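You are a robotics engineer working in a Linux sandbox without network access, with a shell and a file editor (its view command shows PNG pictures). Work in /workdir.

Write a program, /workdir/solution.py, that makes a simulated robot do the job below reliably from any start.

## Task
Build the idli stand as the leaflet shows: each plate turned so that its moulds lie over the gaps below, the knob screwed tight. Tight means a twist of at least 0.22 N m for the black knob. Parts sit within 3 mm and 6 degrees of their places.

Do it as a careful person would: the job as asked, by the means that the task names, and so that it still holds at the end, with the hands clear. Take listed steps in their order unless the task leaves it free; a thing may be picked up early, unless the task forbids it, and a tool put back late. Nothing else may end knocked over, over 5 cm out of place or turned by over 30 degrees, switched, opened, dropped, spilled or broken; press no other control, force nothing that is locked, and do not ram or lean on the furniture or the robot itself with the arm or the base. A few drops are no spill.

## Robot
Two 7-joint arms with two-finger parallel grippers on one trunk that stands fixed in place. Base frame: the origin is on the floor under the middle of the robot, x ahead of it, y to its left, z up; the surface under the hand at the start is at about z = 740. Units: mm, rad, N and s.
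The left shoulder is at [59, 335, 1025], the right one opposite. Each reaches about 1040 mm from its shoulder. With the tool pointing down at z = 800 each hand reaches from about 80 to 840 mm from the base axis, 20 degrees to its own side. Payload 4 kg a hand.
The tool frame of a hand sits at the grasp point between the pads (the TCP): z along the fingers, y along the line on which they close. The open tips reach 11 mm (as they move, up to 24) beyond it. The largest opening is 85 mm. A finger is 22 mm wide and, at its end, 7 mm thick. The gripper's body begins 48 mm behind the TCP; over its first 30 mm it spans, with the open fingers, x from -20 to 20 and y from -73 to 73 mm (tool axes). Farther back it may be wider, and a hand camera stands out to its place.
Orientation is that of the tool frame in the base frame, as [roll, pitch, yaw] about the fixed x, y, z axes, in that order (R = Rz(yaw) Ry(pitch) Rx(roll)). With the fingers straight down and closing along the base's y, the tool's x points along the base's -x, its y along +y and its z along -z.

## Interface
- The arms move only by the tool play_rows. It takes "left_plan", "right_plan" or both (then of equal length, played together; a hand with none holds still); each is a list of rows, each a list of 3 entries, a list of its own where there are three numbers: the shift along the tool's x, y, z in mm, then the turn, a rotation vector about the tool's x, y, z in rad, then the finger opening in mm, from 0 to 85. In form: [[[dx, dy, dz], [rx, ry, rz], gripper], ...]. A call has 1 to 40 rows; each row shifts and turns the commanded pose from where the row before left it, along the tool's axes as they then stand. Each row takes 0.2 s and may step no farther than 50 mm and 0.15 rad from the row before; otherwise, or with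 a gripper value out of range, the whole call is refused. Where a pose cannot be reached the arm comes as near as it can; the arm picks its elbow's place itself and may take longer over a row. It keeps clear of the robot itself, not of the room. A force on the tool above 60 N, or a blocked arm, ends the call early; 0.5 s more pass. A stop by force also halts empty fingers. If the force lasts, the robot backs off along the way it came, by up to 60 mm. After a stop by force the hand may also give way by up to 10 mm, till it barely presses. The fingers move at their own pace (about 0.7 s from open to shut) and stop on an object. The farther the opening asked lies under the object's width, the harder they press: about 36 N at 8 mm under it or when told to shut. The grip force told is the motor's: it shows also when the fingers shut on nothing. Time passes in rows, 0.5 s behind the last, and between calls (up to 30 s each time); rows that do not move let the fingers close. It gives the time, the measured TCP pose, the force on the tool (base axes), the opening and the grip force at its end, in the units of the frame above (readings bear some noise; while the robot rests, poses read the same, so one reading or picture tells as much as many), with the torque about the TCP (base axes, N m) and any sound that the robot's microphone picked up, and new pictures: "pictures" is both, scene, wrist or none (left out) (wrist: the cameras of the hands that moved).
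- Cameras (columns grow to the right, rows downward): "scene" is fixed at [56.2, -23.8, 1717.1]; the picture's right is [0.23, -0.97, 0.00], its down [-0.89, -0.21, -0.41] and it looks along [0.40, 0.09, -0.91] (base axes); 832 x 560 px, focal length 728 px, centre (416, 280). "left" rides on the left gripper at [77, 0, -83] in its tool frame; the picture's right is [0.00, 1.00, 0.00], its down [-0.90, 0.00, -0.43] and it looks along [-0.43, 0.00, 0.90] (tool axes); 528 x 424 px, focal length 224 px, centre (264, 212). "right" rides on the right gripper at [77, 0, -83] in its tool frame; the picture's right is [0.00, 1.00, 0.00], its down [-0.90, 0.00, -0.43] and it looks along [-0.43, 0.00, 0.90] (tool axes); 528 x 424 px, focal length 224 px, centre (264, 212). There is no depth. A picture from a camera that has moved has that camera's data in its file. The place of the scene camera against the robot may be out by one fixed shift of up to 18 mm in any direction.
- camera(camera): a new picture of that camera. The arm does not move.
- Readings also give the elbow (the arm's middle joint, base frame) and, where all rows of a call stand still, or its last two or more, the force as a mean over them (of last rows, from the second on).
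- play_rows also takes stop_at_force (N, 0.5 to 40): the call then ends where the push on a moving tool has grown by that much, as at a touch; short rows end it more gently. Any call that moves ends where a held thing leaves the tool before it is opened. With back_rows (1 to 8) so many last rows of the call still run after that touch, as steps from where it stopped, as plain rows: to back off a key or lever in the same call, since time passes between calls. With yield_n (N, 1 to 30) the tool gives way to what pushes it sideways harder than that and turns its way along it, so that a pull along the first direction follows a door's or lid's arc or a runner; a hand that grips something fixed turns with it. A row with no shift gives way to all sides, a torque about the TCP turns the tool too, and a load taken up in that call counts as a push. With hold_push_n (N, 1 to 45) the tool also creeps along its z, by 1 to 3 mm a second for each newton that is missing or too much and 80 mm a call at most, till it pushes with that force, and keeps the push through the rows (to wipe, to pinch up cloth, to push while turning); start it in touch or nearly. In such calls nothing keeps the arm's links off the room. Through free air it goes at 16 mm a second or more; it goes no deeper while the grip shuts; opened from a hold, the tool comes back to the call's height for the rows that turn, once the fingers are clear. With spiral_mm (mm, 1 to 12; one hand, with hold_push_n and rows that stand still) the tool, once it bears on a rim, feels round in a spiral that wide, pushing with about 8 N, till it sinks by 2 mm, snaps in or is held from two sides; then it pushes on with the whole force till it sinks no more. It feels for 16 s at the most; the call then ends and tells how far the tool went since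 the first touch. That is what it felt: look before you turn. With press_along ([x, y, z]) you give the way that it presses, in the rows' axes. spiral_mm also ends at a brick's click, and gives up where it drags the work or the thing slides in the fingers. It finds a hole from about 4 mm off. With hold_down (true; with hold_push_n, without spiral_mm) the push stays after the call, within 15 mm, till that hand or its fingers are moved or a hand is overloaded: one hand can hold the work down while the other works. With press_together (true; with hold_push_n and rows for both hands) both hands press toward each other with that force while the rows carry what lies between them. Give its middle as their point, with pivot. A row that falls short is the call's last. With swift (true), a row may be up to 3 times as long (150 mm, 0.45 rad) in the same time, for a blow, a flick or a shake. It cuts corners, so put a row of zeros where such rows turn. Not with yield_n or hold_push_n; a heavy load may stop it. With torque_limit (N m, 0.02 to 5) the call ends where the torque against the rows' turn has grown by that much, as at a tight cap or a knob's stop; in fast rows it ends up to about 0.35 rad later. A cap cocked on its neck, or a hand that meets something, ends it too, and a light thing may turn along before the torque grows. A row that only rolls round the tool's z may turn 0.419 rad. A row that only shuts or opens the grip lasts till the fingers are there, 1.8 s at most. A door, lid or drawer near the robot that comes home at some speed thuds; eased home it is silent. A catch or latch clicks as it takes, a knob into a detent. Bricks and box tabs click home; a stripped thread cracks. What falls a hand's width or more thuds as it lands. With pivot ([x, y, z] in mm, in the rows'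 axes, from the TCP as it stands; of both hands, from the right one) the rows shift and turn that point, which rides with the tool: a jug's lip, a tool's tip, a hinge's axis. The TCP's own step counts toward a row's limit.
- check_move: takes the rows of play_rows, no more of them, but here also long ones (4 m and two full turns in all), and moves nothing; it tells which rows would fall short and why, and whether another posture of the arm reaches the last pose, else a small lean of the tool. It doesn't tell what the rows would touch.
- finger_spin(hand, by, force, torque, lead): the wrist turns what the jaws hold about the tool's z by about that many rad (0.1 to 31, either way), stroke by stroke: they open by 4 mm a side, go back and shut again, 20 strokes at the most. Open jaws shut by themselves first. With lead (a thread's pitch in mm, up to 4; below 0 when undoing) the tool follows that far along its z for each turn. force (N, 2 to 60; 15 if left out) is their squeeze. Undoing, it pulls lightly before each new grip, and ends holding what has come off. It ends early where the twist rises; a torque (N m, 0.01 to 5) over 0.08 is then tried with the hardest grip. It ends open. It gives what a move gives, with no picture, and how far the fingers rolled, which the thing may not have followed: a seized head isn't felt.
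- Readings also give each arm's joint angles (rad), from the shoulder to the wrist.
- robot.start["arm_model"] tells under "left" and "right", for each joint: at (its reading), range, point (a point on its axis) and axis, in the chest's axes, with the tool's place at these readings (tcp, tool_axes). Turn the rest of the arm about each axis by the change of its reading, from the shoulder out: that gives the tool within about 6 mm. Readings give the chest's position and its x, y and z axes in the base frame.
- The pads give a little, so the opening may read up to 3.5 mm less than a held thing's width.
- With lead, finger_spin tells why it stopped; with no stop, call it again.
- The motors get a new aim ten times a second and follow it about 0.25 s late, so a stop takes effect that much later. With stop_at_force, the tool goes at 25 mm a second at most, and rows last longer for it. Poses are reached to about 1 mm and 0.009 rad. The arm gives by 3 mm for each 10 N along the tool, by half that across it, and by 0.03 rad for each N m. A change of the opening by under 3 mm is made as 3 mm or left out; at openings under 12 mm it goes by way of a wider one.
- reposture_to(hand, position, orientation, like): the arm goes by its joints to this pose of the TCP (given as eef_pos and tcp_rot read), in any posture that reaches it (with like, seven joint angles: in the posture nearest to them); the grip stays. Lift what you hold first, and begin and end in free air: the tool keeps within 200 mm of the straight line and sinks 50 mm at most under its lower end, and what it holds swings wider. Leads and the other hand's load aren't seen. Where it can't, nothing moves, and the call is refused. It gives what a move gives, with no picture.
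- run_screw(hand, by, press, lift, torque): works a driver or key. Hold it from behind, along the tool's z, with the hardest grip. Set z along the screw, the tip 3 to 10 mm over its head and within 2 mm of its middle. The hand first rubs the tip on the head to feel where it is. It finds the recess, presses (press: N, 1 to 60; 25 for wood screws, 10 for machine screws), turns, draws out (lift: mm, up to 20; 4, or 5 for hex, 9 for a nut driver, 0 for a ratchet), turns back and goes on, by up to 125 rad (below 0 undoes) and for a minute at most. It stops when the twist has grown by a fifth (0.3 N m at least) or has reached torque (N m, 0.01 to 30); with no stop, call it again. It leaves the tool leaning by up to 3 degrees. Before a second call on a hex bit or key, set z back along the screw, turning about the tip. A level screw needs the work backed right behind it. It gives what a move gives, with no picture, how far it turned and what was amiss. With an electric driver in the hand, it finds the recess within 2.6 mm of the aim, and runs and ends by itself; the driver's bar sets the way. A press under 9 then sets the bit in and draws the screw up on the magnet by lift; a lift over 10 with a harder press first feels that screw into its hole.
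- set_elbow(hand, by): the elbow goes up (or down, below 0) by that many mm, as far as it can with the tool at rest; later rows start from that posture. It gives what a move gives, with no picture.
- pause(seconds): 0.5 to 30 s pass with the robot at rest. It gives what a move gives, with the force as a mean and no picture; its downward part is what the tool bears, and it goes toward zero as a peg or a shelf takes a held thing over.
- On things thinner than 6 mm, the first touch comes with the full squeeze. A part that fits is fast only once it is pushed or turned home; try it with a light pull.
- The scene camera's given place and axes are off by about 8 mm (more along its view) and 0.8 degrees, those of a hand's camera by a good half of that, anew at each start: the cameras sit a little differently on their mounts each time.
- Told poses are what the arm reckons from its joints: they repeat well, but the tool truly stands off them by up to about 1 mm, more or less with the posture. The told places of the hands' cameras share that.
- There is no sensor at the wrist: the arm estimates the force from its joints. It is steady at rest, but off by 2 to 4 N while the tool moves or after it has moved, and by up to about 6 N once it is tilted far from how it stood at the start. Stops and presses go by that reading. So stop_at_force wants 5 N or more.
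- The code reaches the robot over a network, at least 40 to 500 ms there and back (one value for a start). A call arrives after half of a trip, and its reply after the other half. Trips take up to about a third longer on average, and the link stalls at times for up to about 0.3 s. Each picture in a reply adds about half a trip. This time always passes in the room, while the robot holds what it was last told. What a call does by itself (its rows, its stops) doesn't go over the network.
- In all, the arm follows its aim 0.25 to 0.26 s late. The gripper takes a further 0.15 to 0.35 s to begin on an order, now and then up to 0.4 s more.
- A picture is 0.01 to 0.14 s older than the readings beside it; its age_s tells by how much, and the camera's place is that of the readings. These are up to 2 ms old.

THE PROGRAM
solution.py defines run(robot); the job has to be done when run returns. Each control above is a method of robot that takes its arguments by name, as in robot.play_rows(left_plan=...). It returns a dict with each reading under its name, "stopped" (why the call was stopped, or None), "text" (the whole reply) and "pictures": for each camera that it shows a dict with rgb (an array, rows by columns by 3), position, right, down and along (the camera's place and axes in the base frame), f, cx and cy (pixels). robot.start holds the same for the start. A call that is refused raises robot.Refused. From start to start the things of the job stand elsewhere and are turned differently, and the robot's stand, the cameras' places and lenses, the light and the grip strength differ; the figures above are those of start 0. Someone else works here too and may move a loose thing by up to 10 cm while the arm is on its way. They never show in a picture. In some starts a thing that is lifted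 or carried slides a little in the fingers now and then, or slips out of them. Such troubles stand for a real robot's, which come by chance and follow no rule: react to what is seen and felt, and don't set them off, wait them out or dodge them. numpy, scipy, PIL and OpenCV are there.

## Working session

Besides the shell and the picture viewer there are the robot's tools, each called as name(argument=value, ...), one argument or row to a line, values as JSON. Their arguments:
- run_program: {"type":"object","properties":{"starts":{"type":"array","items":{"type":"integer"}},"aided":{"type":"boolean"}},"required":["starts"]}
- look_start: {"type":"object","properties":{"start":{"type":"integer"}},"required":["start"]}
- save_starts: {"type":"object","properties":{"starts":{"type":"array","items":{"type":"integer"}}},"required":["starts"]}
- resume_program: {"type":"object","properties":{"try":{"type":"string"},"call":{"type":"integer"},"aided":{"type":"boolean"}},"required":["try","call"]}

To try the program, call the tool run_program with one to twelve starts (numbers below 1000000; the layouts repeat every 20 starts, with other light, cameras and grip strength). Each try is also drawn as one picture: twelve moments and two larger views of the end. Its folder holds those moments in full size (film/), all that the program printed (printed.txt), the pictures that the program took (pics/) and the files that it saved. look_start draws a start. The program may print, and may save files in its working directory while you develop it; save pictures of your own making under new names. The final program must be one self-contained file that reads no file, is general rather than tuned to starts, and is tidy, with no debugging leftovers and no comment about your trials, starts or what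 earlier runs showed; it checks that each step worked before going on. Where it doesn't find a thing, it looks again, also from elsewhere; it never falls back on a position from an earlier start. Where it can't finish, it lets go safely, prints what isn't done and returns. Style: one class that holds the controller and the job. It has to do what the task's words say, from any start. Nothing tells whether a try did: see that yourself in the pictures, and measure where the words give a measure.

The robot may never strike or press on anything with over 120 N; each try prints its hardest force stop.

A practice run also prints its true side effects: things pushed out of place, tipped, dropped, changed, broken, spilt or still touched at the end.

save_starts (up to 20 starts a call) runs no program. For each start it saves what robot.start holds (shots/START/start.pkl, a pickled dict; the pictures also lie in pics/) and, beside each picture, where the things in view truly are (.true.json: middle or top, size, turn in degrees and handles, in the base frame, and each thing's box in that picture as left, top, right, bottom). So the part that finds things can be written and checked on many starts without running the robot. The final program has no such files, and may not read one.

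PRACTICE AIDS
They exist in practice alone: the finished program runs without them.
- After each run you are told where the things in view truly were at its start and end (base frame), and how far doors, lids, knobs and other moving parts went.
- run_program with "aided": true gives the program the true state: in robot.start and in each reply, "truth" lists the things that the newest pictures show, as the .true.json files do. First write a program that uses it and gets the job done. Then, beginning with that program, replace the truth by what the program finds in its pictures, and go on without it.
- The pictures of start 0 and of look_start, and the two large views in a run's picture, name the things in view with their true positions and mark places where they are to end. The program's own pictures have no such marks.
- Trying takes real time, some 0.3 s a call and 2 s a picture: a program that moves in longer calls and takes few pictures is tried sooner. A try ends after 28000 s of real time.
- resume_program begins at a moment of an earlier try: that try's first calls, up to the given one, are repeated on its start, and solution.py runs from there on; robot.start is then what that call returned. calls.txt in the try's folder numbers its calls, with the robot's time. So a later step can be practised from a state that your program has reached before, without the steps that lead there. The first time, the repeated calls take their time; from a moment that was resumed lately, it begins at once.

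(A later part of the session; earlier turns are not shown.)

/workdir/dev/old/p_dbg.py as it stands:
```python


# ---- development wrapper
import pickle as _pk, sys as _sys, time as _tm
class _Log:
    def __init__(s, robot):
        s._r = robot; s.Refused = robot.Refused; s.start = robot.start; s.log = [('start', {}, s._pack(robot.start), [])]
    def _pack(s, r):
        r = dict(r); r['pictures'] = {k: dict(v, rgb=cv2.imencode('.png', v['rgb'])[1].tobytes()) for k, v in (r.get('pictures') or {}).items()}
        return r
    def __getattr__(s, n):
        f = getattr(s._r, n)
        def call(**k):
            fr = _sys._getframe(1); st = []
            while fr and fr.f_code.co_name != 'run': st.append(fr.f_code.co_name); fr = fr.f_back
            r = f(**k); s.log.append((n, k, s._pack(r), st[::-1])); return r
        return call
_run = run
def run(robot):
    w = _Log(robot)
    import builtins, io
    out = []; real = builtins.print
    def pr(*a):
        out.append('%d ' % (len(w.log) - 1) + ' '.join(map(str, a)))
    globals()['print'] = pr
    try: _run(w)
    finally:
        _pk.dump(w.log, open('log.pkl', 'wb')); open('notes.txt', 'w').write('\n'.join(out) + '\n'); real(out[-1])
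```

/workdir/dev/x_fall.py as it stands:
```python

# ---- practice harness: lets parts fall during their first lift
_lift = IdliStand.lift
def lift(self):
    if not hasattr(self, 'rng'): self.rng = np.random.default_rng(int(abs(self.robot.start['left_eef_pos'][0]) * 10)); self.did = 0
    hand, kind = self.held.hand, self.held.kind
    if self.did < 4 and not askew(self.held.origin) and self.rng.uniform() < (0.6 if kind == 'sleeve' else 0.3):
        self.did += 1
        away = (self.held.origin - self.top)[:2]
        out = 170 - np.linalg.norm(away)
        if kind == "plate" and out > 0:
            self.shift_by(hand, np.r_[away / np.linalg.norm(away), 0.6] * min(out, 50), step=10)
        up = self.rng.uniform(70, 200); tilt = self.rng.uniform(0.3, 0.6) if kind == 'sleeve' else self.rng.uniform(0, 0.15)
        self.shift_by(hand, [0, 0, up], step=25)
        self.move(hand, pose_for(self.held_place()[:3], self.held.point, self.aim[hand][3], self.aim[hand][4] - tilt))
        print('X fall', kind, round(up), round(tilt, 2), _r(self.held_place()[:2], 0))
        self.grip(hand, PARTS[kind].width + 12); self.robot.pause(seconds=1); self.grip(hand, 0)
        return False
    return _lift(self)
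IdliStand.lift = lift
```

run_program(
  starts=[1,4,5,6],
  aided=true,
)

```text
start 1: the program ran to its end; ended at 1465 s after 855 calls; force stops 0; side effects: none; picture: runs/025_start1/film.png
truly, at the start (base frame, mm): idli stand foot middle [416.0, -2.0, 823.0], turned -83.0 degrees; spacer sleeve middle [306.0, 53.0, 751.0], turned 18.0 degrees; idli plate middle [327.0, 192.0, 752.0], turned 108.0 degrees; spacer sleeve middle [537.0, 85.0, 751.0], turned 164.0 degrees; idli plate middle [344.0, -240.0, 752.0], turned 162.0 degrees; spacer sleeve middle [624.0, 28.0, 751.0], turned 119.0 degrees; idli plate middle [556.0, 209.0, 752.0], turned 82.0 degrees; spacer sleeve middle [297.0, -56.0, 751.0], turned -173.0 degrees; idli plate middle [541.0, -217.0, 752.0], turned 123.0 degrees; red washer middle [557.0, -32.0, 742.0], turned 106.0 degrees; black knob middle [258.0, 21.0, 755.0], turned -99.0 degrees; chilli chutney middle [480.0, -431.0, 757.0], turned -65.0 degrees; leaflet middle [786.0, 25.0, 873.0], turned -94.0 degrees; samosa middle [400.0, -430.0, 757.0], turned 21.0 degrees; steel tray middle [395.0, -470.0, 745.0], turned 90.0 degrees; samosa middle [316.0, -430.0, 757.0], turned 7.0 degrees
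truly, at the end (base frame, mm): idli stand foot middle [421.0, 3.0, 823.0], turned -88.0 degrees; idli plate middle [421.0, 3.0, 842.0], turned 89.0 degrees; idli plate middle [421.0, 3.0, 876.0], turned 134.0 degrees; idli plate middle [421.0, 2.0, 774.0], turned 90.0 degrees; idli plate middle [421.0, 3.0, 808.0], turned 135.0 degrees; red washer middle [421.0, 3.0, 891.0], turned -91.0 degrees; black knob middle [421.0, 3.0, 909.0], turned -159.0 degrees; samosa middle [391.0, -510.0, 757.0], turned -166.0 degrees; fennel cup middle [290.0, 490.0, 761.0], turned 170.0 degrees; samosa middle [400.0, -430.0, 757.0], turned 21.0 degrees; samosa middle [306.0, -510.0, 757.0], turned -180.0 degrees; samosa middle [316.0, -430.0, 757.0], turned 7.0 degrees; steel tray middle [395.0, -470.0, 745.0], turned 90.0 degrees; mint chutney middle [480.0, -509.0, 757.0], turned -90.0 degrees; turmeric cup middle [298.0, 582.0, 761.0], turned 130.0 degrees; chilli chutney middle [480.0, -431.0, 757.0], turned -65.0 degrees
853 The idli stand is built and its knob is tight, at about 0.45 N m.

start 4: the program ran to its end; ended at 1113 s after 717 calls; force stops 0; side effects: none; picture: runs/025_start4/film.png
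truly, at the start (base frame, mm): idli stand foot middle [441.0, 17.0, 823.0], turned 88.0 degrees; spacer sleeve middle [294.0, 43.0, 751.0], turned 48.0 degrees; idli plate middle [319.0, 229.0, 752.0], turned -2.0 degrees; spacer sleeve middle [582.0, -17.0, 751.0], turned -72.0 degrees; idli plate middle [344.0, -213.0, 752.0], turned 164.0 degrees; spacer sleeve middle [336.0, 115.0, 751.0], turned 171.0 degrees; idli plate middle [530.0, 207.0, 752.0], turned 84.0 degrees; spacer sleeve middle [384.0, 110.0, 751.0], turned 104.0 degrees; idli plate middle [540.0, -186.0, 752.0], turned 138.0 degrees; red washer middle [239.0, 36.0, 742.0], turned -161.0 degrees; black knob middle [315.0, -43.0, 755.0], turned -66.0 degrees; leaflet middle [778.0, -57.0, 873.0], turned -91.0 degrees; chilli chutney middle [480.0, -431.0, 757.0], turned -65.0 degrees; samosa middle [400.0, -430.0, 757.0], turned 21.0 degrees; steel tray middle [395.0, -470.0, 745.0], turned 90.0 degrees; samosa middle [315.0, -431.0, 757.0], turned 7.0 degrees
truly, at the end (base frame, mm): idli stand foot middle [440.0, 20.0, 823.0], turned 25.0 degrees; idli plate middle [440.0, 20.0, 842.0], turned -77.0 degrees; idli plate middle [439.0, 19.0, 808.0], turned 148.0 degrees; idli plate middle [439.0, 20.0, 876.0], turned 59.0 degrees; idli plate middle [440.0, 19.0, 774.0], turned 103.0 degrees; red washer middle [440.0, 20.0, 891.0], turned 140.0 degrees; black knob middle [440.0, 20.0, 909.0], turned 151.0 degrees; fennel cup middle [290.0, 490.0, 761.0], turned 170.0 degrees; samosa middle [391.0, -510.0, 757.0], turned -166.0 degrees; samosa middle [400.0, -430.0, 757.0], turned 21.0 degrees; samosa middle [305.0, -510.0, 757.0], turned -180.0 degrees; samosa middle [315.0, -431.0, 757.0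], turned 7.0 degrees; steel tray middle [395.0, -470.0, 745.0], turned 90.0 degrees; mint chutney middle [480.0, -509.0, 757.0], turned -90.0 degrees; spice tin lid middle [465.0, 490.0, 756.0], turned 90.0 degrees; chilli chutney middle [480.0, -431.0, 757.0], turned -65.0 degrees
715 The idli stand is built and its knob is tight, at about 0.45 N m.

start 5: the program ran to its end; ended at 1172 s after 797 calls; force stops 0; side effects: none; picture: runs/025_start5/film.png
truly, at the start (base frame, mm): idli stand foot middle [557.0, 25.0, 823.0], turned -170.0 degrees; spacer sleeve middle [251.0, 29.0, 751.0], turned 50.0 degrees; idli plate middle [333.0, 205.0, 752.0], turned 115.0 degrees; spacer sleeve middle [278.0, -26.0, 751.0], turned -4.0 degrees; idli plate middle [357.0, -192.0, 752.0], turned 147.0 degrees; spacer sleeve middle [449.0, 27.0, 751.0], turned -78.0 degrees; idli plate middle [556.0, 211.0, 752.0], turned 75.0 degrees; spacer sleeve middle [403.0, -6.0, 751.0], turned -58.0 degrees; idli plate middle [540.0, -231.0, 752.0], turned 121.0 degrees; red washer middle [330.0, 47.0, 742.0], turned 101.0 degrees; black knob middle [323.0, -25.0, 755.0], turned -171.0 degrees; spice tin lid middle [465.0, 490.0, 756.0], turned 90.0 degrees; chilli chutney middle [480.0, -431.0, 757.0], turned -65.0 degrees; leaflet middle [783.0, 26.0, 873.0], turned -86.0 degrees; samosa middle [400.0, -430.0, 757.0], turned 21.0 degrees; fennel cup middle [290.0, 490.0, 761.0], turned 170.0 degrees
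truly, at the end (base frame, mm): idli plate middle [554.0, 25.0, 842.0], turned 106.0 degrees; idli plate middle [554.0, 25.0, 876.0], turned 150.0 degrees; idli plate middle [554.0, 25.0, 774.0], turned 16.0 degrees; idli plate middle [554.0, 24.0, 808.0], turned 151.0 degrees; red washer middle [554.0, 25.0, 891.0], turned 72.0 degrees; black knob middle [554.0, 25.0, 909.0], turned 113.0 degrees; fennel cup middle [290.0, 490.0, 761.0], turned 170.0 degrees; samosa middle [391.0, -510.0, 757.0], turned -166.0 degrees; samosa middle [305.0, -510.0, 757.0], turned -180.0 degrees; samosa middle [400.0, -430.0, 757.0], turned 21.0 degrees; samosa middle [315.0, -431.0, 757.0], turned 7.0 degrees; steel tray middle [395.0, -470.0, 745.0], turned 90.0 degrees; turmeric cup middle [298.0, 582.0, 761.0], turned 130.0 degrees; mint chutney middle [480.0, -509.0, 757.0], turned -90.0 degrees; chilli chutney middle [480.0, -431.0, 757.0], turned -65.0 degrees; spice tin lid middle [465.0, 490.0, 756.0], turned 90.0 degrees
795 The idli stand is built and its knob is tight, at about 0.35 N m.

start 6: the program ran to its end; ended at 1067 s after 611 calls; force stops 0; side effects: none; picture: runs/025_start6/film.png
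truly, at the start (base frame, mm): idli stand foot middle [537.0, 108.0, 823.0], turned 178.0 degrees; spacer sleeve middle [321.0, 120.0, 751.0], turned 163.0 degrees; idli plate middle [340.0, 300.0, 752.0], turned 110.0 degrees; spacer sleeve middle [430.0, 28.0, 751.0], turned 63.0 degrees; idli plate middle [339.0, -111.0, 752.0], turned 154.0 degrees; spacer sleeve middle [223.0, 104.0, 751.0], turned 54.0 degrees; idli plate middle [556.0, 292.0, 752.0], turned 74.0 degrees; spacer sleeve middle [369.0, 141.0, 751.0], turned 175.0 degrees; idli plate middle [540.0, -146.0, 752.0], turned 116.0 degrees; red washer middle [375.0, 33.0, 742.0], turned -56.0 degrees; black knob middle [295.0, 69.0, 755.0], turned -154.0 degrees; chilli chutney middle [480.0, -331.0, 757.0], turned -65.0 degrees; samosa middle [400.0, -330.0, 757.0], turned 21.0 degrees; leaflet middle [793.0, 121.0, 873.0], turned -83.0 degrees; samosa middle [315.0, -331.0, 757.0], turned 7.0 degrees; steel tray middle [395.0, -370.0, 745.0], turned 90.0 degrees
truly, at the end (base frame, mm): idli plate middle [537.0, 102.0, 876.0], turned -16.0 degrees; idli plate middle [537.0, 103.0, 808.0], turned 164.0 degrees; idli plate middle [537.0, 103.0, 774.0], turned 28.0 degrees; idli plate middle [537.0, 103.0, 842.0], turned 119.0 degrees; red washer middle [537.0, 103.0, 891.0], turned -97.0 degrees; black knob middle [537.0, 103.0, 909.0], turned 150.0 degrees; samosa middle [391.0, -410.0, 757.0], turned -166.0 degrees; samosa middle [305.0, -410.0, 757.0], turned -180.0 degrees; fennel cup middle [290.0, 590.0, 761.0], turned 170.0 degrees; mint chutney middle [480.0, -409.0, 757.0], turned -90.0 degrees; steel tray middle [395.0, -370.0, 745.0], turned 90.0 degrees; samosa middle [400.0,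 -330.0, 757.0], turned 21.0 degrees; samosa middle [315.0, -331.0, 757.0], turned 7.0 degrees; spice tin lid middle [465.0, 590.0, 756.0], turned 90.0 degrees; chilli chutney middle [480.0, -331.0, 757.0], turned -65.0 degrees; turmeric cup middle [298.0, 682.0, 761.0], turned 130.0 degrees
609 The idli stand is built and its knob is tight, at about 0.47 N m.
```

```bash
cd /workdir/dev; for s in 1 4 5 6; do echo == $s; grep -E "X |fell_onto|settle|False" ../runs/025_start$s/notes.txt | grep -v read_table | cut -c1-60 | tr '\n' ';'; echo; done; python k5.py 025_start{1,4,5,6} | grep grip; cat final.py p_dbg.py x_fall.py > ../solution.py
```

```text
== 1
114 X drop sleeve 64;119 put_down False [299.0, -54.0, 741.0];124 fell_onto_rod True sleeve;190 X turn 0.71;198 settle_plate 0.0;224 X drop sleeve 44;229 put_down False [627.0, 30.0, 741.0];234 fell_onto_rod True sleeve;260 X turn -0.49;288 settle_plate 1.4;311 X drop sleeve 14;316 put_down False [281.0, -121.0, 741.0];321 fell_onto_rod True sleeve;380 settle_plate 0.9;405 X drop sleeve 38;410 put_down False [280.0, -121.0, 741.0];415 fell_onto_rod True sleeve;441 X turn 0.49;469 settle_plate 1.0;489 put_down False [597.0, -88.0, 741.0];489 fell_onto_rod False washer;527 X drop washer 7;532 put_down False [596.0, -44.0, 741.0];537 fell_onto_rod True washer;562 X drop knob 3;567 put_down False [259.0, 23.0, 741.0];572 fell_onto_rod True knob;
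== 4
112 X drop sleeve 123;117 put_down False [385.0, 111.0, 741.0];122 fell_onto_rod True sleeve;168 X drop plate 67;173 put_down False [540.0, -185.0, 741.0];178 fell_onto_rod True plate;180 settle_plate 0.0;205 X drop sleeve 6;210 put_down False [295.0, 44.0, 741.0];215 fell_onto_rod True sleeve;240 X turn 0.74;268 settle_plate 1.4;337 X turn -0.71;366 settle_plate 0.9;388 X drop sleeve 30;393 put_down False [336.0, 116.0, 741.0];398 fell_onto_rod True sleeve;433 settle_plate 1.1;458 X drop washer 4;463 put_down False [239.0, 37.0, 741.0];468 fell_onto_rod True washer;495 X drop knob 3;500 put_down False [317.0, -43.0, 741.0];505 fell_onto_rod True knob;
== 5
113 X drop sleeve 39;118 put_down False [449.0, 26.0, 741.0];123 fell_onto_rod True sleeve;150 X drop plate 14;155 put_down False [556.0, 210.0, 741.0];160 fell_onto_rod True plate;162 settle_plate 0.0;214 X turn 0.33;243 settle_plate 1.4;268 X drop sleeve 23;273 put_down False [402.0, -8.0, 741.0];278 fell_onto_rod True sleeve;303 X drop plate 22;308 put_down False [332.0, 205.0, 741.0];313 fell_onto_rod True plate;315 settle_plate 1.0;341 X drop sleeve 15;346 put_down False [279.0, -27.0, 741.0];351 fell_onto_rod True sleeve;377 X turn 0.66;404 settle_plate 0.9;427 X drop washer 4;432 put_down False [329.0, 47.0, 741.0];437 fell_onto_rod True washer;443 pick False knob left [323.0, -25.0] 0.0 [1.71, 0.0] 1.8 ;482 X drop knob 2;487 put_down False [355.0, -79.0, 741.0];492 fell_onto_rod True knob;
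== 6
116 X drop sleeve 63;121 put_down False [430.0, 27.0, 741.0];126 fell_onto_rod True sleeve;154 X turn -0.6;162 settle_plate 0.0;184 X drop sleeve 76;189 put_down False [322.0, 120.0, 741.0];194 fell_onto_rod True sleeve;220 X drop plate 49;225 put_down False [340.0, -111.0, 741.0];230 fell_onto_rod True plate;232 settle_plate 1.4;288 X drop plate 18;293 put_down False [540.0, -146.0, 741.0];298 fell_onto_rod True plate;300 settle_plate 1.3;323 X drop sleeve 19;328 put_down False [224.0, 104.0, 741.0];333 fell_onto_rod True sleeve;366 settle_plate 0.5;390 X drop washer 11;395 put_down False [376.0, 33.0, 741.0];400 fell_onto_rod True washer;422 X drop knob 4;427 put_down False [296.0, 69.0, 741.0];432 fell_onto_rod True knob;
025_start1 grip 31 end 73 zero 0.01 sd 0.07 z0 915.0
025_start4 grip 34 end 74 zero -0.07 sd 0.05 z0 915.0
025_start5 grip 22 end 62 zero -0.03 sd 0.09 z0 915.0
025_start6 grip 34 end 45 zero -0.18 sd 0.07 z0 915.0
```

run_program(
  starts=[0,2,9,10,12,14,16,17],
  aided=true,
)

```text
start 0: the program ran to its end; ended at 707 s after 454 calls; force stops 0; side effects: none; picture: runs/026_start0/film.png
truly, at the start (base frame, mm): idli stand foot middle [509.0, -12.0, 823.0], turned -93.0 degrees; spacer sleeve middle [341.0, -10.0, 751.0], turned 113.0 degrees; idli plate middle [333.0, 221.0, 752.0], turned 105.0 degrees; spacer sleeve middle [354.0, 79.0, 751.0], turned 94.0 degrees; idli plate middle [316.0, -232.0, 752.0], turned -91.0 degrees; spacer sleeve middle [410.0, 94.0, 751.0], turned -153.0 degrees; idli plate middle [550.0, 231.0, 752.0], turned 74.0 degrees; spacer sleeve middle [243.0, 7.0, 751.0], turned -111.0 degrees; idli plate middle [532.0, -213.0, 752.0], turned 132.0 degrees; red washer middle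 [386.0, 7.0, 742.0], turned -23.0 degrees; black knob middle [362.0, -89.0, 755.0], turned 169.0 degrees; chilli chutney middle [480.0, -431.0, 757.0], turned -65.0 degrees; samosa middle [400.0, -430.0, 757.0], turned 21.0 degrees; leaflet middle [787.0, 8.0, 873.0], turned -96.0 degrees; steel tray middle [395.0, -470.0, 745.0], turned 90.0 degrees; samosa middle [315.0, -431.0, 757.0], turned 7.0 degrees
truly, at the end (base frame, mm): idli stand foot middle [508.0, -10.0, 823.0], turned -93.0 degrees; spacer sleeve middle [262.0, 1.0, 748.0], turned -100.0 degrees; idli plate middle [333.0, 221.0, 752.0], turned 105.0 degrees; idli plate middle [508.0, -11.0, 842.0], turned -54.0 degrees; idli plate middle [508.0, -10.0, 774.0], turned 34.0 degrees; idli plate middle [508.0, -10.0, 808.0], turned 170.0 degrees; red washer middle [386.0, 7.0, 742.0], turned -23.0 degrees; black knob middle [362.0, -89.0, 755.0], turned 169.0 degrees; fennel cup middle [290.0, 490.0, 761.0], turned 170.0 degrees; samosa middle [391.0, -510.0, 757.0], turned -166.0 degrees; samosa middle [305.0, -510.0, 757.0], turned -180.0 degrees; samosa middle [400.0, -430.0, 757.0], turned 21.0 degrees; samosa middle [315.0, -431.0, 757.0], turned 7.0 degrees; steel tray middle [395.0, -470.0, 745.0], turned 90.0 degrees; turmeric cup middle [298.0, 582.0, 761.0], turned 130.0 degrees; mint chutney middle [480.0, -509.0, 757.0], turned -90.0 degrees
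452 Not finished: the next sleeve is nowhere to be seen.  Still to do: sleeve, plate, washer, knob, tighten the knob.

start 2: the program ran to its end; ended at 1205 s after 630 calls; force stops 0; side effects: none; picture: runs/026_start2/film.png
truly, at the start (base frame, mm): idli stand foot middle [508.0, -45.0, 823.0], turned 90.0 degrees; spacer sleeve middle [312.0, -34.0, 751.0], turned -82.0 degrees; idli plate middle [383.0, 199.0, 752.0], turned -166.0 degrees; spacer sleeve middle [404.0, -117.0, 751.0], turned -31.0 degrees; idli plate middle [370.0, -251.0, 752.0], turned 93.0 degrees; spacer sleeve middle [514.0, 62.0, 751.0], turned 71.0 degrees; idli plate middle [598.0, 236.0, 752.0], turned 90.0 degrees; spacer sleeve middle [275.0, -81.0, 751.0], turned 160.0 degrees; idli plate middle [588.0, -276.0, 752.0], turned 122.0 degrees; red washer middle [455.0, 69.0, 742.0], turned 121.0 degrees; black knob middle [570.0, 78.0, 755.0], turned 143.0 degrees; chilli chutney middle [530.0, -481.0, 757.0], turned -65.0 degrees; samosa middle [450.0, -480.0, 757.0], turned 21.0 degrees; samosa middle [365.0, -481.0, 757.0], turned 7.0 degrees; steel tray middle [445.0, -520.0, 745.0], turned 90.0 degrees; mint chutney middle [530.0, -559.0, 757.0], turned -90.0 degrees
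truly, at the end (base frame, mm): 
630 Not finished: no hand can get at the sleeve.  Still to do: sleeve, plate, sleeve, plate, sleeve, plate, washer, knob, tighten the knob.

start 9: the program ran to its end; ended at 584 s after 363 calls; force stops 0; side effects: idli spacer1 on the floor; idli spacer0 is still touched; picture: runs/026_start9/film.png
truly, at the start (base frame, mm): idli stand foot middle [473.0, 28.0, 823.0], turned 89.0 degrees; spacer sleeve middle [289.0, 60.0, 751.0], turned 6.0 degrees; idli plate middle [340.0, 194.0, 752.0], turned 176.0 degrees; spacer sleeve middle [271.0, 8.0, 751.0], turned 118.0 degrees; idli plate middle [351.0, -238.0, 752.0], turned 146.0 degrees; spacer sleeve middle [596.0, 4.0, 751.0], turned 116.0 degrees; idli plate middle [554.0, 226.0, 752.0], turned 69.0 degrees; spacer sleeve middle [263.0, -73.0, 751.0], turned 115.0 degrees; idli plate middle [545.0, -206.0, 752.0], turned 130.0 degrees; red washer middle [341.0, 59.0, 742.0], turned 61.0 degrees; black knob middle [360.0, -71.0, 755.0], turned 77.0 degrees; chilli chutney middle [480.0, -431.0, 757.0], turned -65.0 degrees; samosa middle [400.0, -430.0, 757.0], turned 21.0 degrees; spice tin lid middle [465.0, 490.0, 756.0], turned 90.0 degrees; leaflet middle [797.0, 9.0, 873.0], turned -84.0 degrees; steel tray middle [395.0, -470.0, 745.0], turned 90.0 degrees
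truly, at the end (base frame, mm): idli stand foot middle [473.0, 28.0, 823.0], turned 89.0 degrees; spacer sleeve middle [153.0, 102.0, 748.0], turned 83.0 degrees; idli plate middle [340.0, 194.0, 752.0], turned 176.0 degrees; idli plate middle [351.0, -238.0, 752.0], turned 146.0 degrees; idli plate middle [554.0, 226.0, 752.0], turned 69.0 degrees; spacer sleeve middle [318.0, 31.0, 748.0], turned 98.0 degrees; idli plate middle [473.0, 28.0, 774.0], turned 168.0 degrees; red washer middle [341.0, 59.0, 742.0], turned 61.0 degrees; black knob middle [360.0, -71.0, 755.0], turned 77.0 degrees; fennel cup middle [290.0, 490.0, 761.0], turned 170.0 degrees; samosa middle [391.0, -510.0, 757.0], turned -166.0 degrees; samosa middle [400.0, -430.0, 757.0], turned 21.0 degrees; samosa middle [306.0, -510.0, 757.0], turned -180.0 degrees; samosa middle [316.0, -430.0, 757.0], turned 7.0 degrees; steel tray middle [395.0, -470.0, 745.0], turned 90.0 degrees; turmeric cup middle [298.0, 582.0, 761.0], turned 130.0 degrees
361 Not finished: the next sleeve is nowhere to be seen.  Still to do: sleeve, plate, sleeve, plate, sleeve, plate, washer, knob, tighten the knob.

start 10: the program ran to its end; ended at 880 s after 538 calls; force stops 0; side effects: none; picture: runs/026_start10/film.png
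truly, at the start (base frame, mm): idli stand foot middle [455.0, 100.0, 823.0], turned 90.0 degrees; spacer sleeve middle [326.0, 78.0, 751.0], turned 47.0 degrees; idli plate middle [336.0, 286.0, 752.0], turned 177.0 degrees; spacer sleeve middle [584.0, 146.0, 751.0], turned 113.0 degrees; idli plate middle [334.0, -126.0, 752.0], turned 157.0 degrees; spacer sleeve middle [360.0, 128.0, 751.0], turned -168.0 degrees; idli plate middle [526.0, 330.0, 752.0], turned 87.0 degrees; spacer sleeve middle [256.0, 155.0, 751.0], turned 109.0 degrees; idli plate middle [531.0, -97.0, 752.0], turned 135.0 degrees; red washer middle [300.0, 140.0, 742.0], turned -159.0 degrees; black knob middle [560.0, 98.0, 755.0], turned 8.0 degrees; leaflet middle [781.0, 156.0, 873.0], turned -88.0 degrees; spice tin lid middle [465.0, 590.0, 756.0], turned 90.0 degrees; chilli chutney middle [480.0, -331.0, 757.0], turned -65.0 degrees; samosa middle [400.0, -330.0, 757.0], turned 21.0 degrees; samosa middle [315.0, -331.0, 757.0], turned 7.0 degrees
truly, at the end (base frame, mm): idli stand foot middle [454.0, 99.0, 823.0], turned 90.0 degrees; spacer sleeve middle [361.0, -45.0, 748.0], turned 85.0 degrees; idli plate middle [336.0, 286.0, 752.0], turned 177.0 degrees; spacer sleeve middle [319.0, 48.0, 748.0], turned -113.0 degrees; idli plate middle [455.0, 99.0, 774.0], turned 168.0 degrees; idli plate middle [455.0, 98.0, 808.0], turned 34.0 degrees; idli plate middle [531.0, -97.0, 752.0], turned 135.0 degrees; red washer middle [300.0, 140.0, 742.0], turned -159.0 degrees; black knob middle [289.0, 9.0, 755.0], turned 26.0 degrees; samosa middle [391.0, -410.0, 757.0], turned -166.0 degrees; samosa middle [305.0, -410.0, 757.0], turned -180.0 degrees; fennel cup middle [290.0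, 590.0, 761.0], turned 170.0 degrees; mint chutney middle [480.0, -409.0, 757.0], turned -90.0 degrees; steel tray middle [395.0, -370.0, 745.0], turned 90.0 degrees; samosa middle [400.0, -330.0, 757.0], turned 21.0 degrees; samosa middle [315.0, -331.0, 757.0], turned 7.0 degrees
538 Not finished: no hand can get at the sleeve.  Still to do: sleeve, plate, sleeve, plate, washer, knob, tighten the knob.

start 12: the program ran to its end; ended at 725 s after 440 calls; force stops 0; side effects: idli spacer1 on the floor; picture: runs/026_start12/film.png
truly, at the start (base frame, mm): idli stand foot middle [393.0, -117.0, 823.0], turned 24.0 degrees; spacer sleeve middle [275.0, 11.0, 751.0], turned -120.0 degrees; idli plate middle [334.0, 171.0, 752.0], turned -101.0 degrees; spacer sleeve middle [397.0, 21.0, 751.0], turned -179.0 degrees; idli plate middle [329.0, -375.0, 752.0], turned 90.0 degrees; spacer sleeve middle [260.0, -190.0, 751.0], turned 178.0 degrees; idli plate middle [525.0, 88.0, 752.0], turned 92.0 degrees; spacer sleeve middle [355.0, -253.0, 751.0], turned -105.0 degrees; idli plate middle [517.0, -314.0, 752.0], turned -96.0 degrees; red washer middle [326.0, 2.0, 742.0], turned -122.0 degrees; black knob middle [260.0, -107.0, 755.0], turned 136.0 degrees; chilli chutney middle [480.0, -531.0, 757.0], turned -65.0 degrees; samosa middle [400.0, -530.0, 757.0], turned 21.0 degrees; mint chutney middle [480.0, -609.0, 757.0], turned -90.0 degrees; steel tray middle [395.0, -570.0, 745.0], turned 90.0 degrees; samosa middle [316.0, -530.0, 757.0], turned 7.0 degrees
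truly, at the end (base frame, mm): idli stand foot middle [391.0, -116.0, 823.0], turned 24.0 degrees; spacer sleeve middle [260.0, 63.0, 748.0], turned 135.0 degrees; idli plate middle [334.0, 171.0, 752.0], turned -101.0 degrees; idli plate middle [329.0, -375.0, 752.0], turned 90.0 degrees; idli plate middle [390.0, -117.0, 808.0], turned 44.0 degrees; idli plate middle [390.0, -116.0, 774.0], turned -91.0 degrees; red washer middle [326.0, 2.0, 742.0], turned -122.0 degrees; black knob middle [260.0, -107.0, 755.0], turned 136.0 degrees; samosa middle [400.0, -530.0, 757.0], turned 21.0 degrees; samosa middle [316.0, -530.0, 757.0], turned 7.0 degrees; chilli chutney middle [480.0, -531.0, 757.0], turned -65.0 degrees; steel tray middle [395.0, -570.0, 745.0], turned 90.0 degrees; samosa middle [392.0, -610.0, 757.0], turned -166.0 degrees; samosa middle [306.0, -610.0, 757.0], turned -180.0 degrees; spice tin lid middle [465.0, 390.0, 756.0], turned 90.0 degrees; mint chutney middle [480.0, -609.0, 757.0], turned -90.0 degrees
440 Not finished: no hand can get at the sleeve.  Still to do: sleeve, plate, sleeve, plate, washer, knob, tighten the knob.

start 14: the program ran to its end; ended at 1015 s after 522 calls; force stops 0; side effects: none; picture: runs/026_start14/film.png
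truly, at the start (base frame, mm): idli stand foot middle [503.0, 100.0, 823.0], turned 79.0 degrees; spacer sleeve middle [635.0, 175.0, 751.0], turned 149.0 degrees; idli plate middle [346.0, 324.0, 752.0], turned -179.0 degrees; spacer sleeve middle [298.0, 152.0, 751.0], turned 57.0 degrees; idli plate middle [393.0, -142.0, 752.0], turned 157.0 degrees; spacer sleeve middle [366.0, 184.0, 751.0], turned -113.0 degrees; idli plate middle [537.0, 287.0, 752.0], turned -179.0 degrees; spacer sleeve middle [497.0, -2.0, 751.0], turned -139.0 degrees; idli plate middle [586.0, -178.0, 752.0], turned 126.0 degrees; red washer middle [307.0, -2.0, 742.0], turned -123.0 degrees; black knob middle [660.0, 59.0, 755.0], turned -47.0 degrees; spice tin lid middle [515.0, 540.0, 756.0], turned 90.0 degrees; chilli chutney middle [530.0, -381.0, 757.0], turned -65.0 degrees; fennel cup middle [340.0, 540.0, 761.0], turned 170.0 degrees; samosa middle [450.0, -380.0, 757.0], turned 21.0 degrees; leaflet middle [823.0, 1.0, 873.0], turned -94.0 degrees
truly, at the end (base frame, mm): idli stand foot middle [502.0, 101.0, 823.0], turned 79.0 degrees; spacer sleeve middle [501.0, 222.0, 748.0], turned 142.0 degrees; idli plate middle [346.0, 324.0, 752.0], turned -179.0 degrees; spacer sleeve middle [502.0, 100.0, 832.0], turned -10.0 degrees; idli plate middle [503.0, 101.0, 808.0], turned 169.0 degrees; idli plate middle [503.0, 101.0, 774.0], turned 123.0 degrees; idli plate middle [503.0, 101.0, 842.0], turned 125.0 degrees; red washer middle [307.0, -2.0, 742.0], turned -123.0 degrees; samosa middle [356.0, -460.0, 757.0], turned -180.0 degrees; fennel cup middle [340.0, 540.0, 761.0], turned 170.0 degrees; samosa middle [441.0, -460.0, 757.0], turned -166.0 degrees; samosa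 middle [366.0, -380.0, 757.0], turned 7.0 degrees; samosa middle [450.0, -380.0, 757.0], turned 21.0 degrees; steel tray middle [445.0, -420.0, 745.0], turned 90.0 degrees; turmeric cup middle [348.0, 632.0, 761.0], turned 130.0 degrees; mint chutney middle [530.0, -459.0, 757.0], turned -90.0 degrees
522 Not finished: no hand can get at the sleeve.  Still to do: sleeve, plate, washer, knob, tighten the knob.

start 16: the program ran to its end; ended at 1226 s after 715 calls; force stops 0; side effects: none; picture: runs/026_start16/film.png
truly, at the start (base frame, mm): idli stand foot middle [507.0, 69.0, 823.0], turned 93.0 degrees; spacer sleeve middle [288.0, 215.0, 751.0], turned 93.0 degrees; idli plate middle [404.0, 248.0, 752.0], turned 91.0 degrees; spacer sleeve middle [619.0, 75.0, 751.0], turned -101.0 degrees; idli plate middle [404.0, -136.0, 752.0], turned 141.0 degrees; spacer sleeve middle [297.0, 63.0, 751.0], turned -93.0 degrees; idli plate middle [640.0, 262.0, 752.0], turned -179.0 degrees; spacer sleeve middle [392.0, 44.0, 751.0], turned 133.0 degrees; idli plate middle [598.0, -184.0, 752.0], turned 136.0 degrees; red washer middle [342.0, 91.0, 742.0], turned 127.0 degrees; black knob middle [289.0, 171.0, 755.0], turned -177.0 degrees; chilli chutney middle [530.0, -381.0, 757.0], turned -65.0 degrees; samosa middle [450.0, -380.0, 757.0], turned 21.0 degrees; samosa middle [366.0, -380.0, 757.0], turned 7.0 degrees; steel tray middle [445.0, -420.0, 745.0], turned 90.0 degrees; mint chutney middle [530.0, -459.0, 757.0], turned -90.0 degrees
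truly, at the end (base frame, mm): idli stand foot middle [503.0, 67.0, 823.0], turned 91.0 degrees; idli plate middle [503.0, 67.0, 774.0], turned 91.0 degrees; idli plate middle [504.0, 66.0, 808.0], turned 137.0 degrees; idli plate middle [504.0, 66.0, 842.0], turned -177.0 degrees; spacer sleeve middle [326.0, 164.0, 748.0], turned 90.0 degrees; idli plate middle [597.0, -184.0, 752.0], turned 136.0 degrees; red washer middle [342.0, 91.0, 742.0], turned 127.0 degrees; black knob middle [289.0, 171.0, 755.0], turned -177.0 degrees; samosa middle [356.0, -460.0, 757.0], turned -180.0 degrees; samosa middle [441.0, -460.0, 757.0], turned -166.0 degrees; samosa middle [366.0, -380.0, 757.0], turned 7.0 degrees; samosa middle [450.0, -380.0, 757.0], turned 21.0 degrees; steel tray middle [445.0, -420.0, 745.0], turned 90.0 degrees; mint chutney middle [530.0, -459.0, 757.0], turned -90.0 degrees; spice tin lid middle [515.0, 540.0, 756.0], turned 90.0 degrees; chilli chutney middle [530.0, -381.0, 757.0], turned -65.0 degrees
713 Not finished: the next sleeve is nowhere to be seen.  Still to do: sleeve, plate, washer, knob, tighten the knob.

start 17: the program ran to its end; ended at 2442 s after 1235 calls; force stops 0; side effects: none; picture: runs/026_start17/film.png
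truly, at the start (base frame, mm): idli stand foot middle [613.0, -67.0, 823.0], turned 2.0 degrees; spacer sleeve middle [514.0, -138.0, 751.0], turned -123.0 degrees; idli plate middle [372.0, 122.0, 752.0], turned 80.0 degrees; spacer sleeve middle [425.0, -144.0, 751.0], turned -66.0 degrees; idli plate middle [346.0, -347.0, 752.0], turned -98.0 degrees; spacer sleeve middle [562.0, -251.0, 751.0], turned -118.0 degrees; idli plate middle [583.0, 146.0, 752.0], turned 90.0 degrees; spacer sleeve middle [516.0, -190.0, 751.0], turned -151.0 degrees; idli plate middle [567.0, -372.0, 752.0], turned 176.0 degrees; red washer middle [352.0, -111.0, 742.0], turned 72.0 degrees; black knob middle [634.0, -191.0, 755.0], turned -61.0 degrees; chilli chutney middle [530.0, -531.0, 757.0], turned -65.0 degrees; samosa middle [450.0, -530.0, 757.0], turned 21.0 degrees; samosa middle [366.0, -530.0, 757.0], turned 7.0 degrees; leaflet middle [833.0, -188.0, 873.0], turned -93.0 degrees; steel tray middle [445.0, -570.0, 745.0], turned 90.0 degrees
truly, at the end (base frame, mm): idli stand foot middle [613.0, -67.0, 823.0], turned 2.0 degrees; spacer sleeve middle [384.0, -27.0, 748.0], turned -127.0 degrees; idli plate middle [371.0, 123.0, 752.0], turned 79.0 degrees; spacer sleeve middle [440.0, -130.0, 748.0], turned -63.0 degrees; idli plate middle [346.0, -347.0, 752.0], turned -98.0 degrees; spacer sleeve middle [562.0, -251.0, 751.0], turned -118.0 degrees; idli plate middle [583.0, 146.0, 752.0], turned 90.0 degrees; spacer sleeve middle [613.0, -67.0, 763.0], turned -145.0 degrees; idli plate middle [567.0, -372.0, 752.0], turned 176.0 degrees; red washer middle [352.0, -111.0, 742.0], turned 72.0 degrees; black knob middle [645.0, -291.0, 754.0], turned -66.0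 degrees; turmeric cup middle [348.0, 482.0, 761.0], turned 130.0 degrees; samosa middle [366.0, -530.0, 757.0], turned 7.0 degrees; fennel cup middle [340.0, 390.0, 761.0], turned 170.0 degrees; mustard cup middle [340.0, 574.0, 761.0], turned 90.0 degrees; samosa middle [450.0, -530.0, 757.0], turned 21.0 degrees
1232 Not finished: too many attempts have failed.  Still to do: plate, sleeve, plate, sleeve, plate, sleeve, plate, washer, knob, tighten the knob.
```

```bash
cd /workdir/dev; for s in 0 2 9 10; do echo == $s; grep -v -E "turn_knob|check_hold True|calibrate|fell_onto_rod False|settle|thread True" ../runs/026_start$s/notes.txt | sed -E "s/\{'plate.*'sleeve'/sleeve/" | cut -c1-170 | tail -n +3; done
```

```text
== 0
105 pick True sleeve right [356.0, 78.0] 0.61 [-0.3, 0.61] -0.6 13.8 [353.35, 77.114, 740.332, 1.336, 0.0, 0.0]
137 pick True plate right [550.0, 231.0] 0.61 [0.11, 0.61] -0.6 28.3 [549.798, 230.537, 740.38, -0.287, 0.002, 0.0]
167 pick True sleeve right [410.0, 95.0] 0.61 [-0.82, 0.61] -0.6 30.0 [411.228, 92.247, 739.321, 0.088, 0.0, 0.0]
234 pick True plate right [532.0, -212.0] 0.5 [-1.24, 0.5] -0.58 22.8 [532.307, -212.909, 740.572, 0.725, -0.0, -0.001]
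236 X fall plate 77 0.12 [532.0, -213.0]
241 put_down False [532.0, -213.0, 741.0]
255 read_table False True [510.0, -12.0] sleeve: [[342.0, -10.0], [245.0, 8.0]]}
271 pick True plate left [532.0, -210.0] 0.5 [-0.47, 0.5] 0.2 30.0 [531.057, -211.331, 741.137, 0.711, 0.0, -0.002]
301 pick True sleeve left [342.0, -10.0] 0.5 [0.56, 0.5] 0.6 15.8 [340.094, -9.295, 740.229, 0.128, 0.0, 0.0]
303 X fall sleeve 155 0.43 [341.0, -10.0]
308 put_down False [340.0, -9.0, 741.0]
322 read_table False False [507.0, -11.0] sleeve: [[242.0, 10.0]]}
342 read_table True False [507.0, -11.0] sleeve: [[239.0, 9.0]]}
357 pick True sleeve left [239.0, 9.0] 0.5 [2.38, 0.5] 0.0 10.6 [239.483, 8.71, 740.753, 2.574, 0.0, 0.0]
403 pick True plate left [315.0, -231.0] 0.0 [1.15, 0.0] 1.8 30.0 [314.925, -231.381, 740.843, -0.025, -0.005, 0.004]
432 read_table False False [506.0, -11.0] sleeve: []}
452 read_table True False [506.0, -11.0] sleeve: []}
452 Not finished: the next sleeve is nowhere to be seen.  Still to do: sleeve, plate, washer, knob, tighten the knob.
== 2
96 pick False sleeve right [513.0, 64.0] 0.61 [-0.3, 0.61] -0.6 18.6 
111 read_table False True [507.0, -46.0] sleeve: [[505.0, 136.0], [275.0, -81.0], [312.0, -33.0], [403.0, -118.0]]}
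126 pick True sleeve right [403.0, -118.0] 0.61 [-1.08, 0.61] -0.6 24.4 [403.317, -118.188, 740.182, -0.731, 0.0, 0.0]
128 X fall sleeve 122 0.52 [402.0, -117.0]
133 put_down False [403.0, -118.0, 740.0]
147 read_table False False [507.0, -45.0] sleeve: [[505.0, 136.0], [275.0, -81.0], [312.0, -33.0]]}
167 read_table True True [507.0, -45.0] sleeve: [[275.0, -81.0], [505.0, 136.0], [312.0, -34.0], [477.0, 18.0, 749.0, 1.69]]}
180 pick True sleeve right [505.0, 136.0] 0.61 [-0.56, 0.61] -0.6 25.2 [504.624, 134.324, 739.583, 0.957, 0.0, 0.0]
182 X fall sleeve 194 0.54 [504.0, 135.0]
187 put_down False [505.0, 134.0, 740.0]
201 read_table False False [507.0, -46.0] sleeve: [[275.0, -81.0], [312.0, -34.0]]}
221 read_table True True [507.0, -45.0] sleeve: [[275.0, -81.0], [312.0, -34.0], [490.0, 138.0, 749.0, 1.61], [493.0, 158.0, 749.0, 1.58]]}
234 pick True sleeve right [312.0, -34.0] 0.61 [-1.34, 0.61] -1.2 10.1 [311.342, -34.493, 740.195, -2.867, 0.0, 0.0]
263 pick True knob left [569.0, 77.0] 0.0 [1.82, 0.0] 1.8 30.0 [570.296, 77.969, 739.893, 0.184, 0.0, 0.0]
265 X fall knob 143 0.14 [571.0, 76.0]
270 put_down False [340.0, -120.0, 740.0]
284 read_table False False [507.0, -46.0] sleeve: [[275.0, -81.0]]}
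304 read_table True True [507.0, -45.0] sleeve: [[275.0, -81.0], [489.0, 137.0, 749.0, 1.61], [476.0, 18.0, 749.0, 1.6]]}
316 pick False knob right [587.0, -155.0] 0.0 [-1.74, 0.0] -1.8 29.2 
331 read_table False False [507.0, -45.0] sleeve: [[275.0, -81.0]]}
351 read_table True True [507.0, -45.0] sleeve: [[275.0, -81.0], [490.0, 136.0, 749.0, 1.64], [476.0, 18.0, 749.0, 1.58]]}
361 pick False knob right [589.0, -150.0] 0.0 [-1.58, 0.0] -1.8 30.0 
376 read_table False False [507.0, -46.0] sleeve: [[274.0, -81.0]]}
396 read_table True True [507.0, -45.0] sleeve: [[275.0, -82.0], [489.0, 136.0, 749.0, 1.62], [476.0, 18.0, 749.0, 1.6]]}
410 pick True knob right [590.0, -150.0] 0.0 [-1.79, 0.0] -1.8 30.0 [590.553, -144.074, 730.517, 2.284, 0.0, 0.0]
416 put_down False [340.0, 30.0, 740.0]
430 read_table False False [507.0, -46.0] sleeve: [[275.0, -81.0]]}
450 read_table True True [507.0, -45.0] sleeve: [[275.0, -82.0], [490.0, 137.0, 749.0, 1.64], [476.0, 18.0, 749.0, 1.58]]}
466 pick True plate right [588.0, -276.0] 0.61 [-1.41, 0.61] -1.2 30.0 [585.959, -277.276, 740.426, 0.555, -0.003, 0.003]
496 pick True sleeve right [275.0, -82.0] 0.61 [-2.64, 0.61] -1.2 15.1 [273.997, -81.398, 740.562, -1.079, 0.0, 0.0]
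498 X fall sleeve 134 0.49 [273.0, -82.0]
503 put_down False [274.0, -81.0, 740.0]
517 read_table False False [507.0, -44.0] sleeve: []}
537 read_table True True [507.0, -44.0] sleeve: [[490.0, 137.0, 749.0, 1.61], [493.0, 160.0, 749.0, 1.58], [394.0, -91.0, 749.0, 1.57]]}
547 pick False sleeve right [411.0, -104.0] -0.87 [-0.69, 0.7] -0.6 7.0 
562 read_table False False [507.0, -44.0] sleeve: []}
582 read_table True True [507.0, -44.0] sleeve: [[490.0, 136.0, 749.0, 1.69], [493.0, 158.0, 749.0, 1.62], [393.0, -92.0, 749.0, 1.58]]}
593 pick False sleeve right [412.0, -104.0] -0.87 [-0.62, 0.71] -0.6 4.2 
608 read_table False False [507.0, -44.0] sleeve: []}
628 read_table True True [507.0, -44.0] sleeve: [[488.0, 137.0, 749.0, 1.62], [394.0, -91.0, 749.0, 1.6], [494.0, 159.0, 749.0, 1.57]]}
630 Not finished: no hand can get at the sleeve.  Still to do: sleeve, plate, sleeve, plate, sleeve, plate, washer, knob, tighten the knob.
== 9
104 pick True sleeve right [597.0, 3.0] 0.61 [-0.82, 0.61] -0.6 23.7 [598.365, 3.595, 741.258, -1.018, 0.0, 0.0]
133 pick True plate right [545.0, -206.0] 0.61 [-1.27, 0.61] -0.6 30.0 [545.888, -205.139, 741.795, 0.694, -0.002, -0.0]
161 pick True sleeve right [272.0, 7.0] 0.61 [-0.3, 0.61] -0.6 16.8 [271.924, 7.934, 741.061, -0.066, 0.0, 0.0]
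163 X fall sleeve 128 0.44 [271.0, 8.0]
168 put_down False [272.0, 8.0, 741.0]
182 read_table False False [474.0, 27.0] sleeve: [[264.0, -74.0], [290.0, 59.0]]}
202 read_table True False [474.0, 27.0] sleeve: [[264.0, -74.0], [290.0, 59.0]]}
215 pick True sleeve right [290.0, 59.0] 0.61 [-0.3, 0.61] -0.6 12.7 [290.438, 61.269, 741.097, 2.148, 0.0, 0.0]
218 put_down False [290.0, 61.0, 741.0]
232 read_table False False [474.0, 27.0] sleeve: [[264.0, -74.0], [282.0, 62.0]]}
252 read_table True False [474.0, 27.0] sleeve: [[264.0, -74.0], [282.0, 61.0]]}
265 pick True sleeve right [282.0, 61.0] 0.61 [-0.3, 0.61] -0.6 17.0 [282.333, 62.931, 741.407, 1.899, 0.0, 0.0]
267 X fall sleeve 134 0.46 [282.0, 64.0]
272 put_down False [282.0, 63.0, 741.0]
286 read_table False False [474.0, 27.0] sleeve: [[264.0, -74.0]]}
306 read_table True False [474.0, 27.0] sleeve: [[264.0, -74.0]]}
320 pick True sleeve right [264.0, -74.0] 0.61 [-1.86, 0.61] -0.6 9.3 [264.468, -73.946, 741.383, -0.701, 0.0, 0.0]
322 X fall sleeve 82 0.32 [264.0, -75.0]
327 put_down False [264.0, -74.0, 741.0]
341 read_table False False [474.0, 27.0] sleeve: []}
361 read_table True False [474.0, 27.0] sleeve: []}
361 Not finished: the next sleeve is nowhere to be seen.  Still to do: sleeve, plate, sleeve, plate, sleeve, plate, washer, knob, tighten the knob.
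== 10
105 pick True sleeve left [360.0, 128.0] 0.61 [0.82, 0.61] 0.6 11.1 [361.268, 128.208, 739.677, -0.191, 0.0, 0.0]
134 pick True knob left [560.0, 97.0] 0.0 [0.92, 0.0] 1.2 12.6 [560.1, 97.692, 739.181, 0.194, 0.0, 0.0]
140 put_down True [295.0, 15.0, 741.0]
153 pick True sleeve left [584.0, 145.0] 0.35 [1.34, 0.35] 1.8 30.0 [584.273, 145.695, 739.307, -1.806, 0.0, 0.0]
159 put_down True [265.0, 75.0, 741.0]
176 pick True plate left [526.0, 328.0] 0.61 [1.13, 0.61] 1.2 30.0 [526.718, 329.101, 740.001, -0.052, 0.002, -0.0]
178 X fall plate 86 0.03 [526.0, 328.0]
183 put_down False [527.0, 329.0, 741.0]
197 read_table False True [453.0, 97.0] sleeve: [[257.0, 154.0], [265.0, 74.0], [326.0, 77.0]]}
213 pick True plate right [335.0, -125.0] 0.61 [-0.79, 0.61] -0.6 30.0 [335.624, -125.364, 740.985, -0.401, -0.002, -0.002]
243 pick True sleeve right [265.0, 74.0] 0.61 [-0.04, 0.61] -0.6 11.2 [267.113, 75.523, 740.615, 0.448, 0.0, 0.0]
245 X fall sleeve 71 0.56 [266.0, 75.0]
250 put_down False [267.0, 76.0, 741.0]
264 read_table False False [455.0, 99.0] sleeve: [[257.0, 154.0], [326.0, 77.0]]}
284 read_table True False [455.0, 99.0] sleeve: [[257.0, 154.0], [326.0, 77.0]]}
300 pick True sleeve left [326.0, 77.0] 0.61 [1.08, 0.61] 0.6 19.2 [327.904, 78.798, 739.322, -0.404, 0.0, 0.0]
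302 X fall sleeve 108 0.37 [328.0, 79.0]
307 put_down False [328.0, 79.0, 741.0]
321 read_table False False [454.0, 99.0] sleeve: [[257.0, 154.0]]}
341 read_table True False [454.0, 99.0] sleeve: [[257.0, 154.0], [350.0, -43.0, 750.0, 1.62]]}
351 pick False sleeve left [372.0, -44.0] -0.87 [-0.1, 0.75] 0.6 7.5 
366 read_table False False [454.0, 98.0] sleeve: [[257.0, 154.0]]}
386 read_table True False [454.0, 98.0] sleeve: [[257.0, 154.0], [351.0, -44.0, 750.0, 1.57]]}
396 pick False sleeve left [373.0, -45.0] -0.87 [-0.1, 0.7] 0.6 5.3 
411 read_table False False [454.0, 98.0] sleeve: [[257.0, 154.0]]}
431 read_table True False [454.0, 98.0] sleeve: [[257.0, 154.0], [350.0, -43.0, 750.0, 1.57]]}
442 pick False sleeve left [372.0, -44.0] -0.87 [-0.09, 0.7] 0.6 8.0 
457 read_table False False [454.0, 98.0] sleeve: [[257.0, 154.0]]}
477 read_table True False [454.0, 98.0] sleeve: [[257.0, 154.0], [359.0, -45.0, 750.0, 2.57]]}
490 pick True sleeve left [257.0, 154.0] 0.61 [2.38, 0.61] 0.6 11.0 [255.721, 154.631, 739.594, -0.188, 0.0, 0.0]
521 pick True plate left [526.0, 328.0] 0.5 [1.91, 0.5] 0.98 30.0 [526.071, 328.607, 740.142, -0.06, 0.003, 0.003]
538 Not finished: no hand can get at the sleeve.  Still to do: sleeve, plate, sleeve, plate, washer, knob, tighten the knob.
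```

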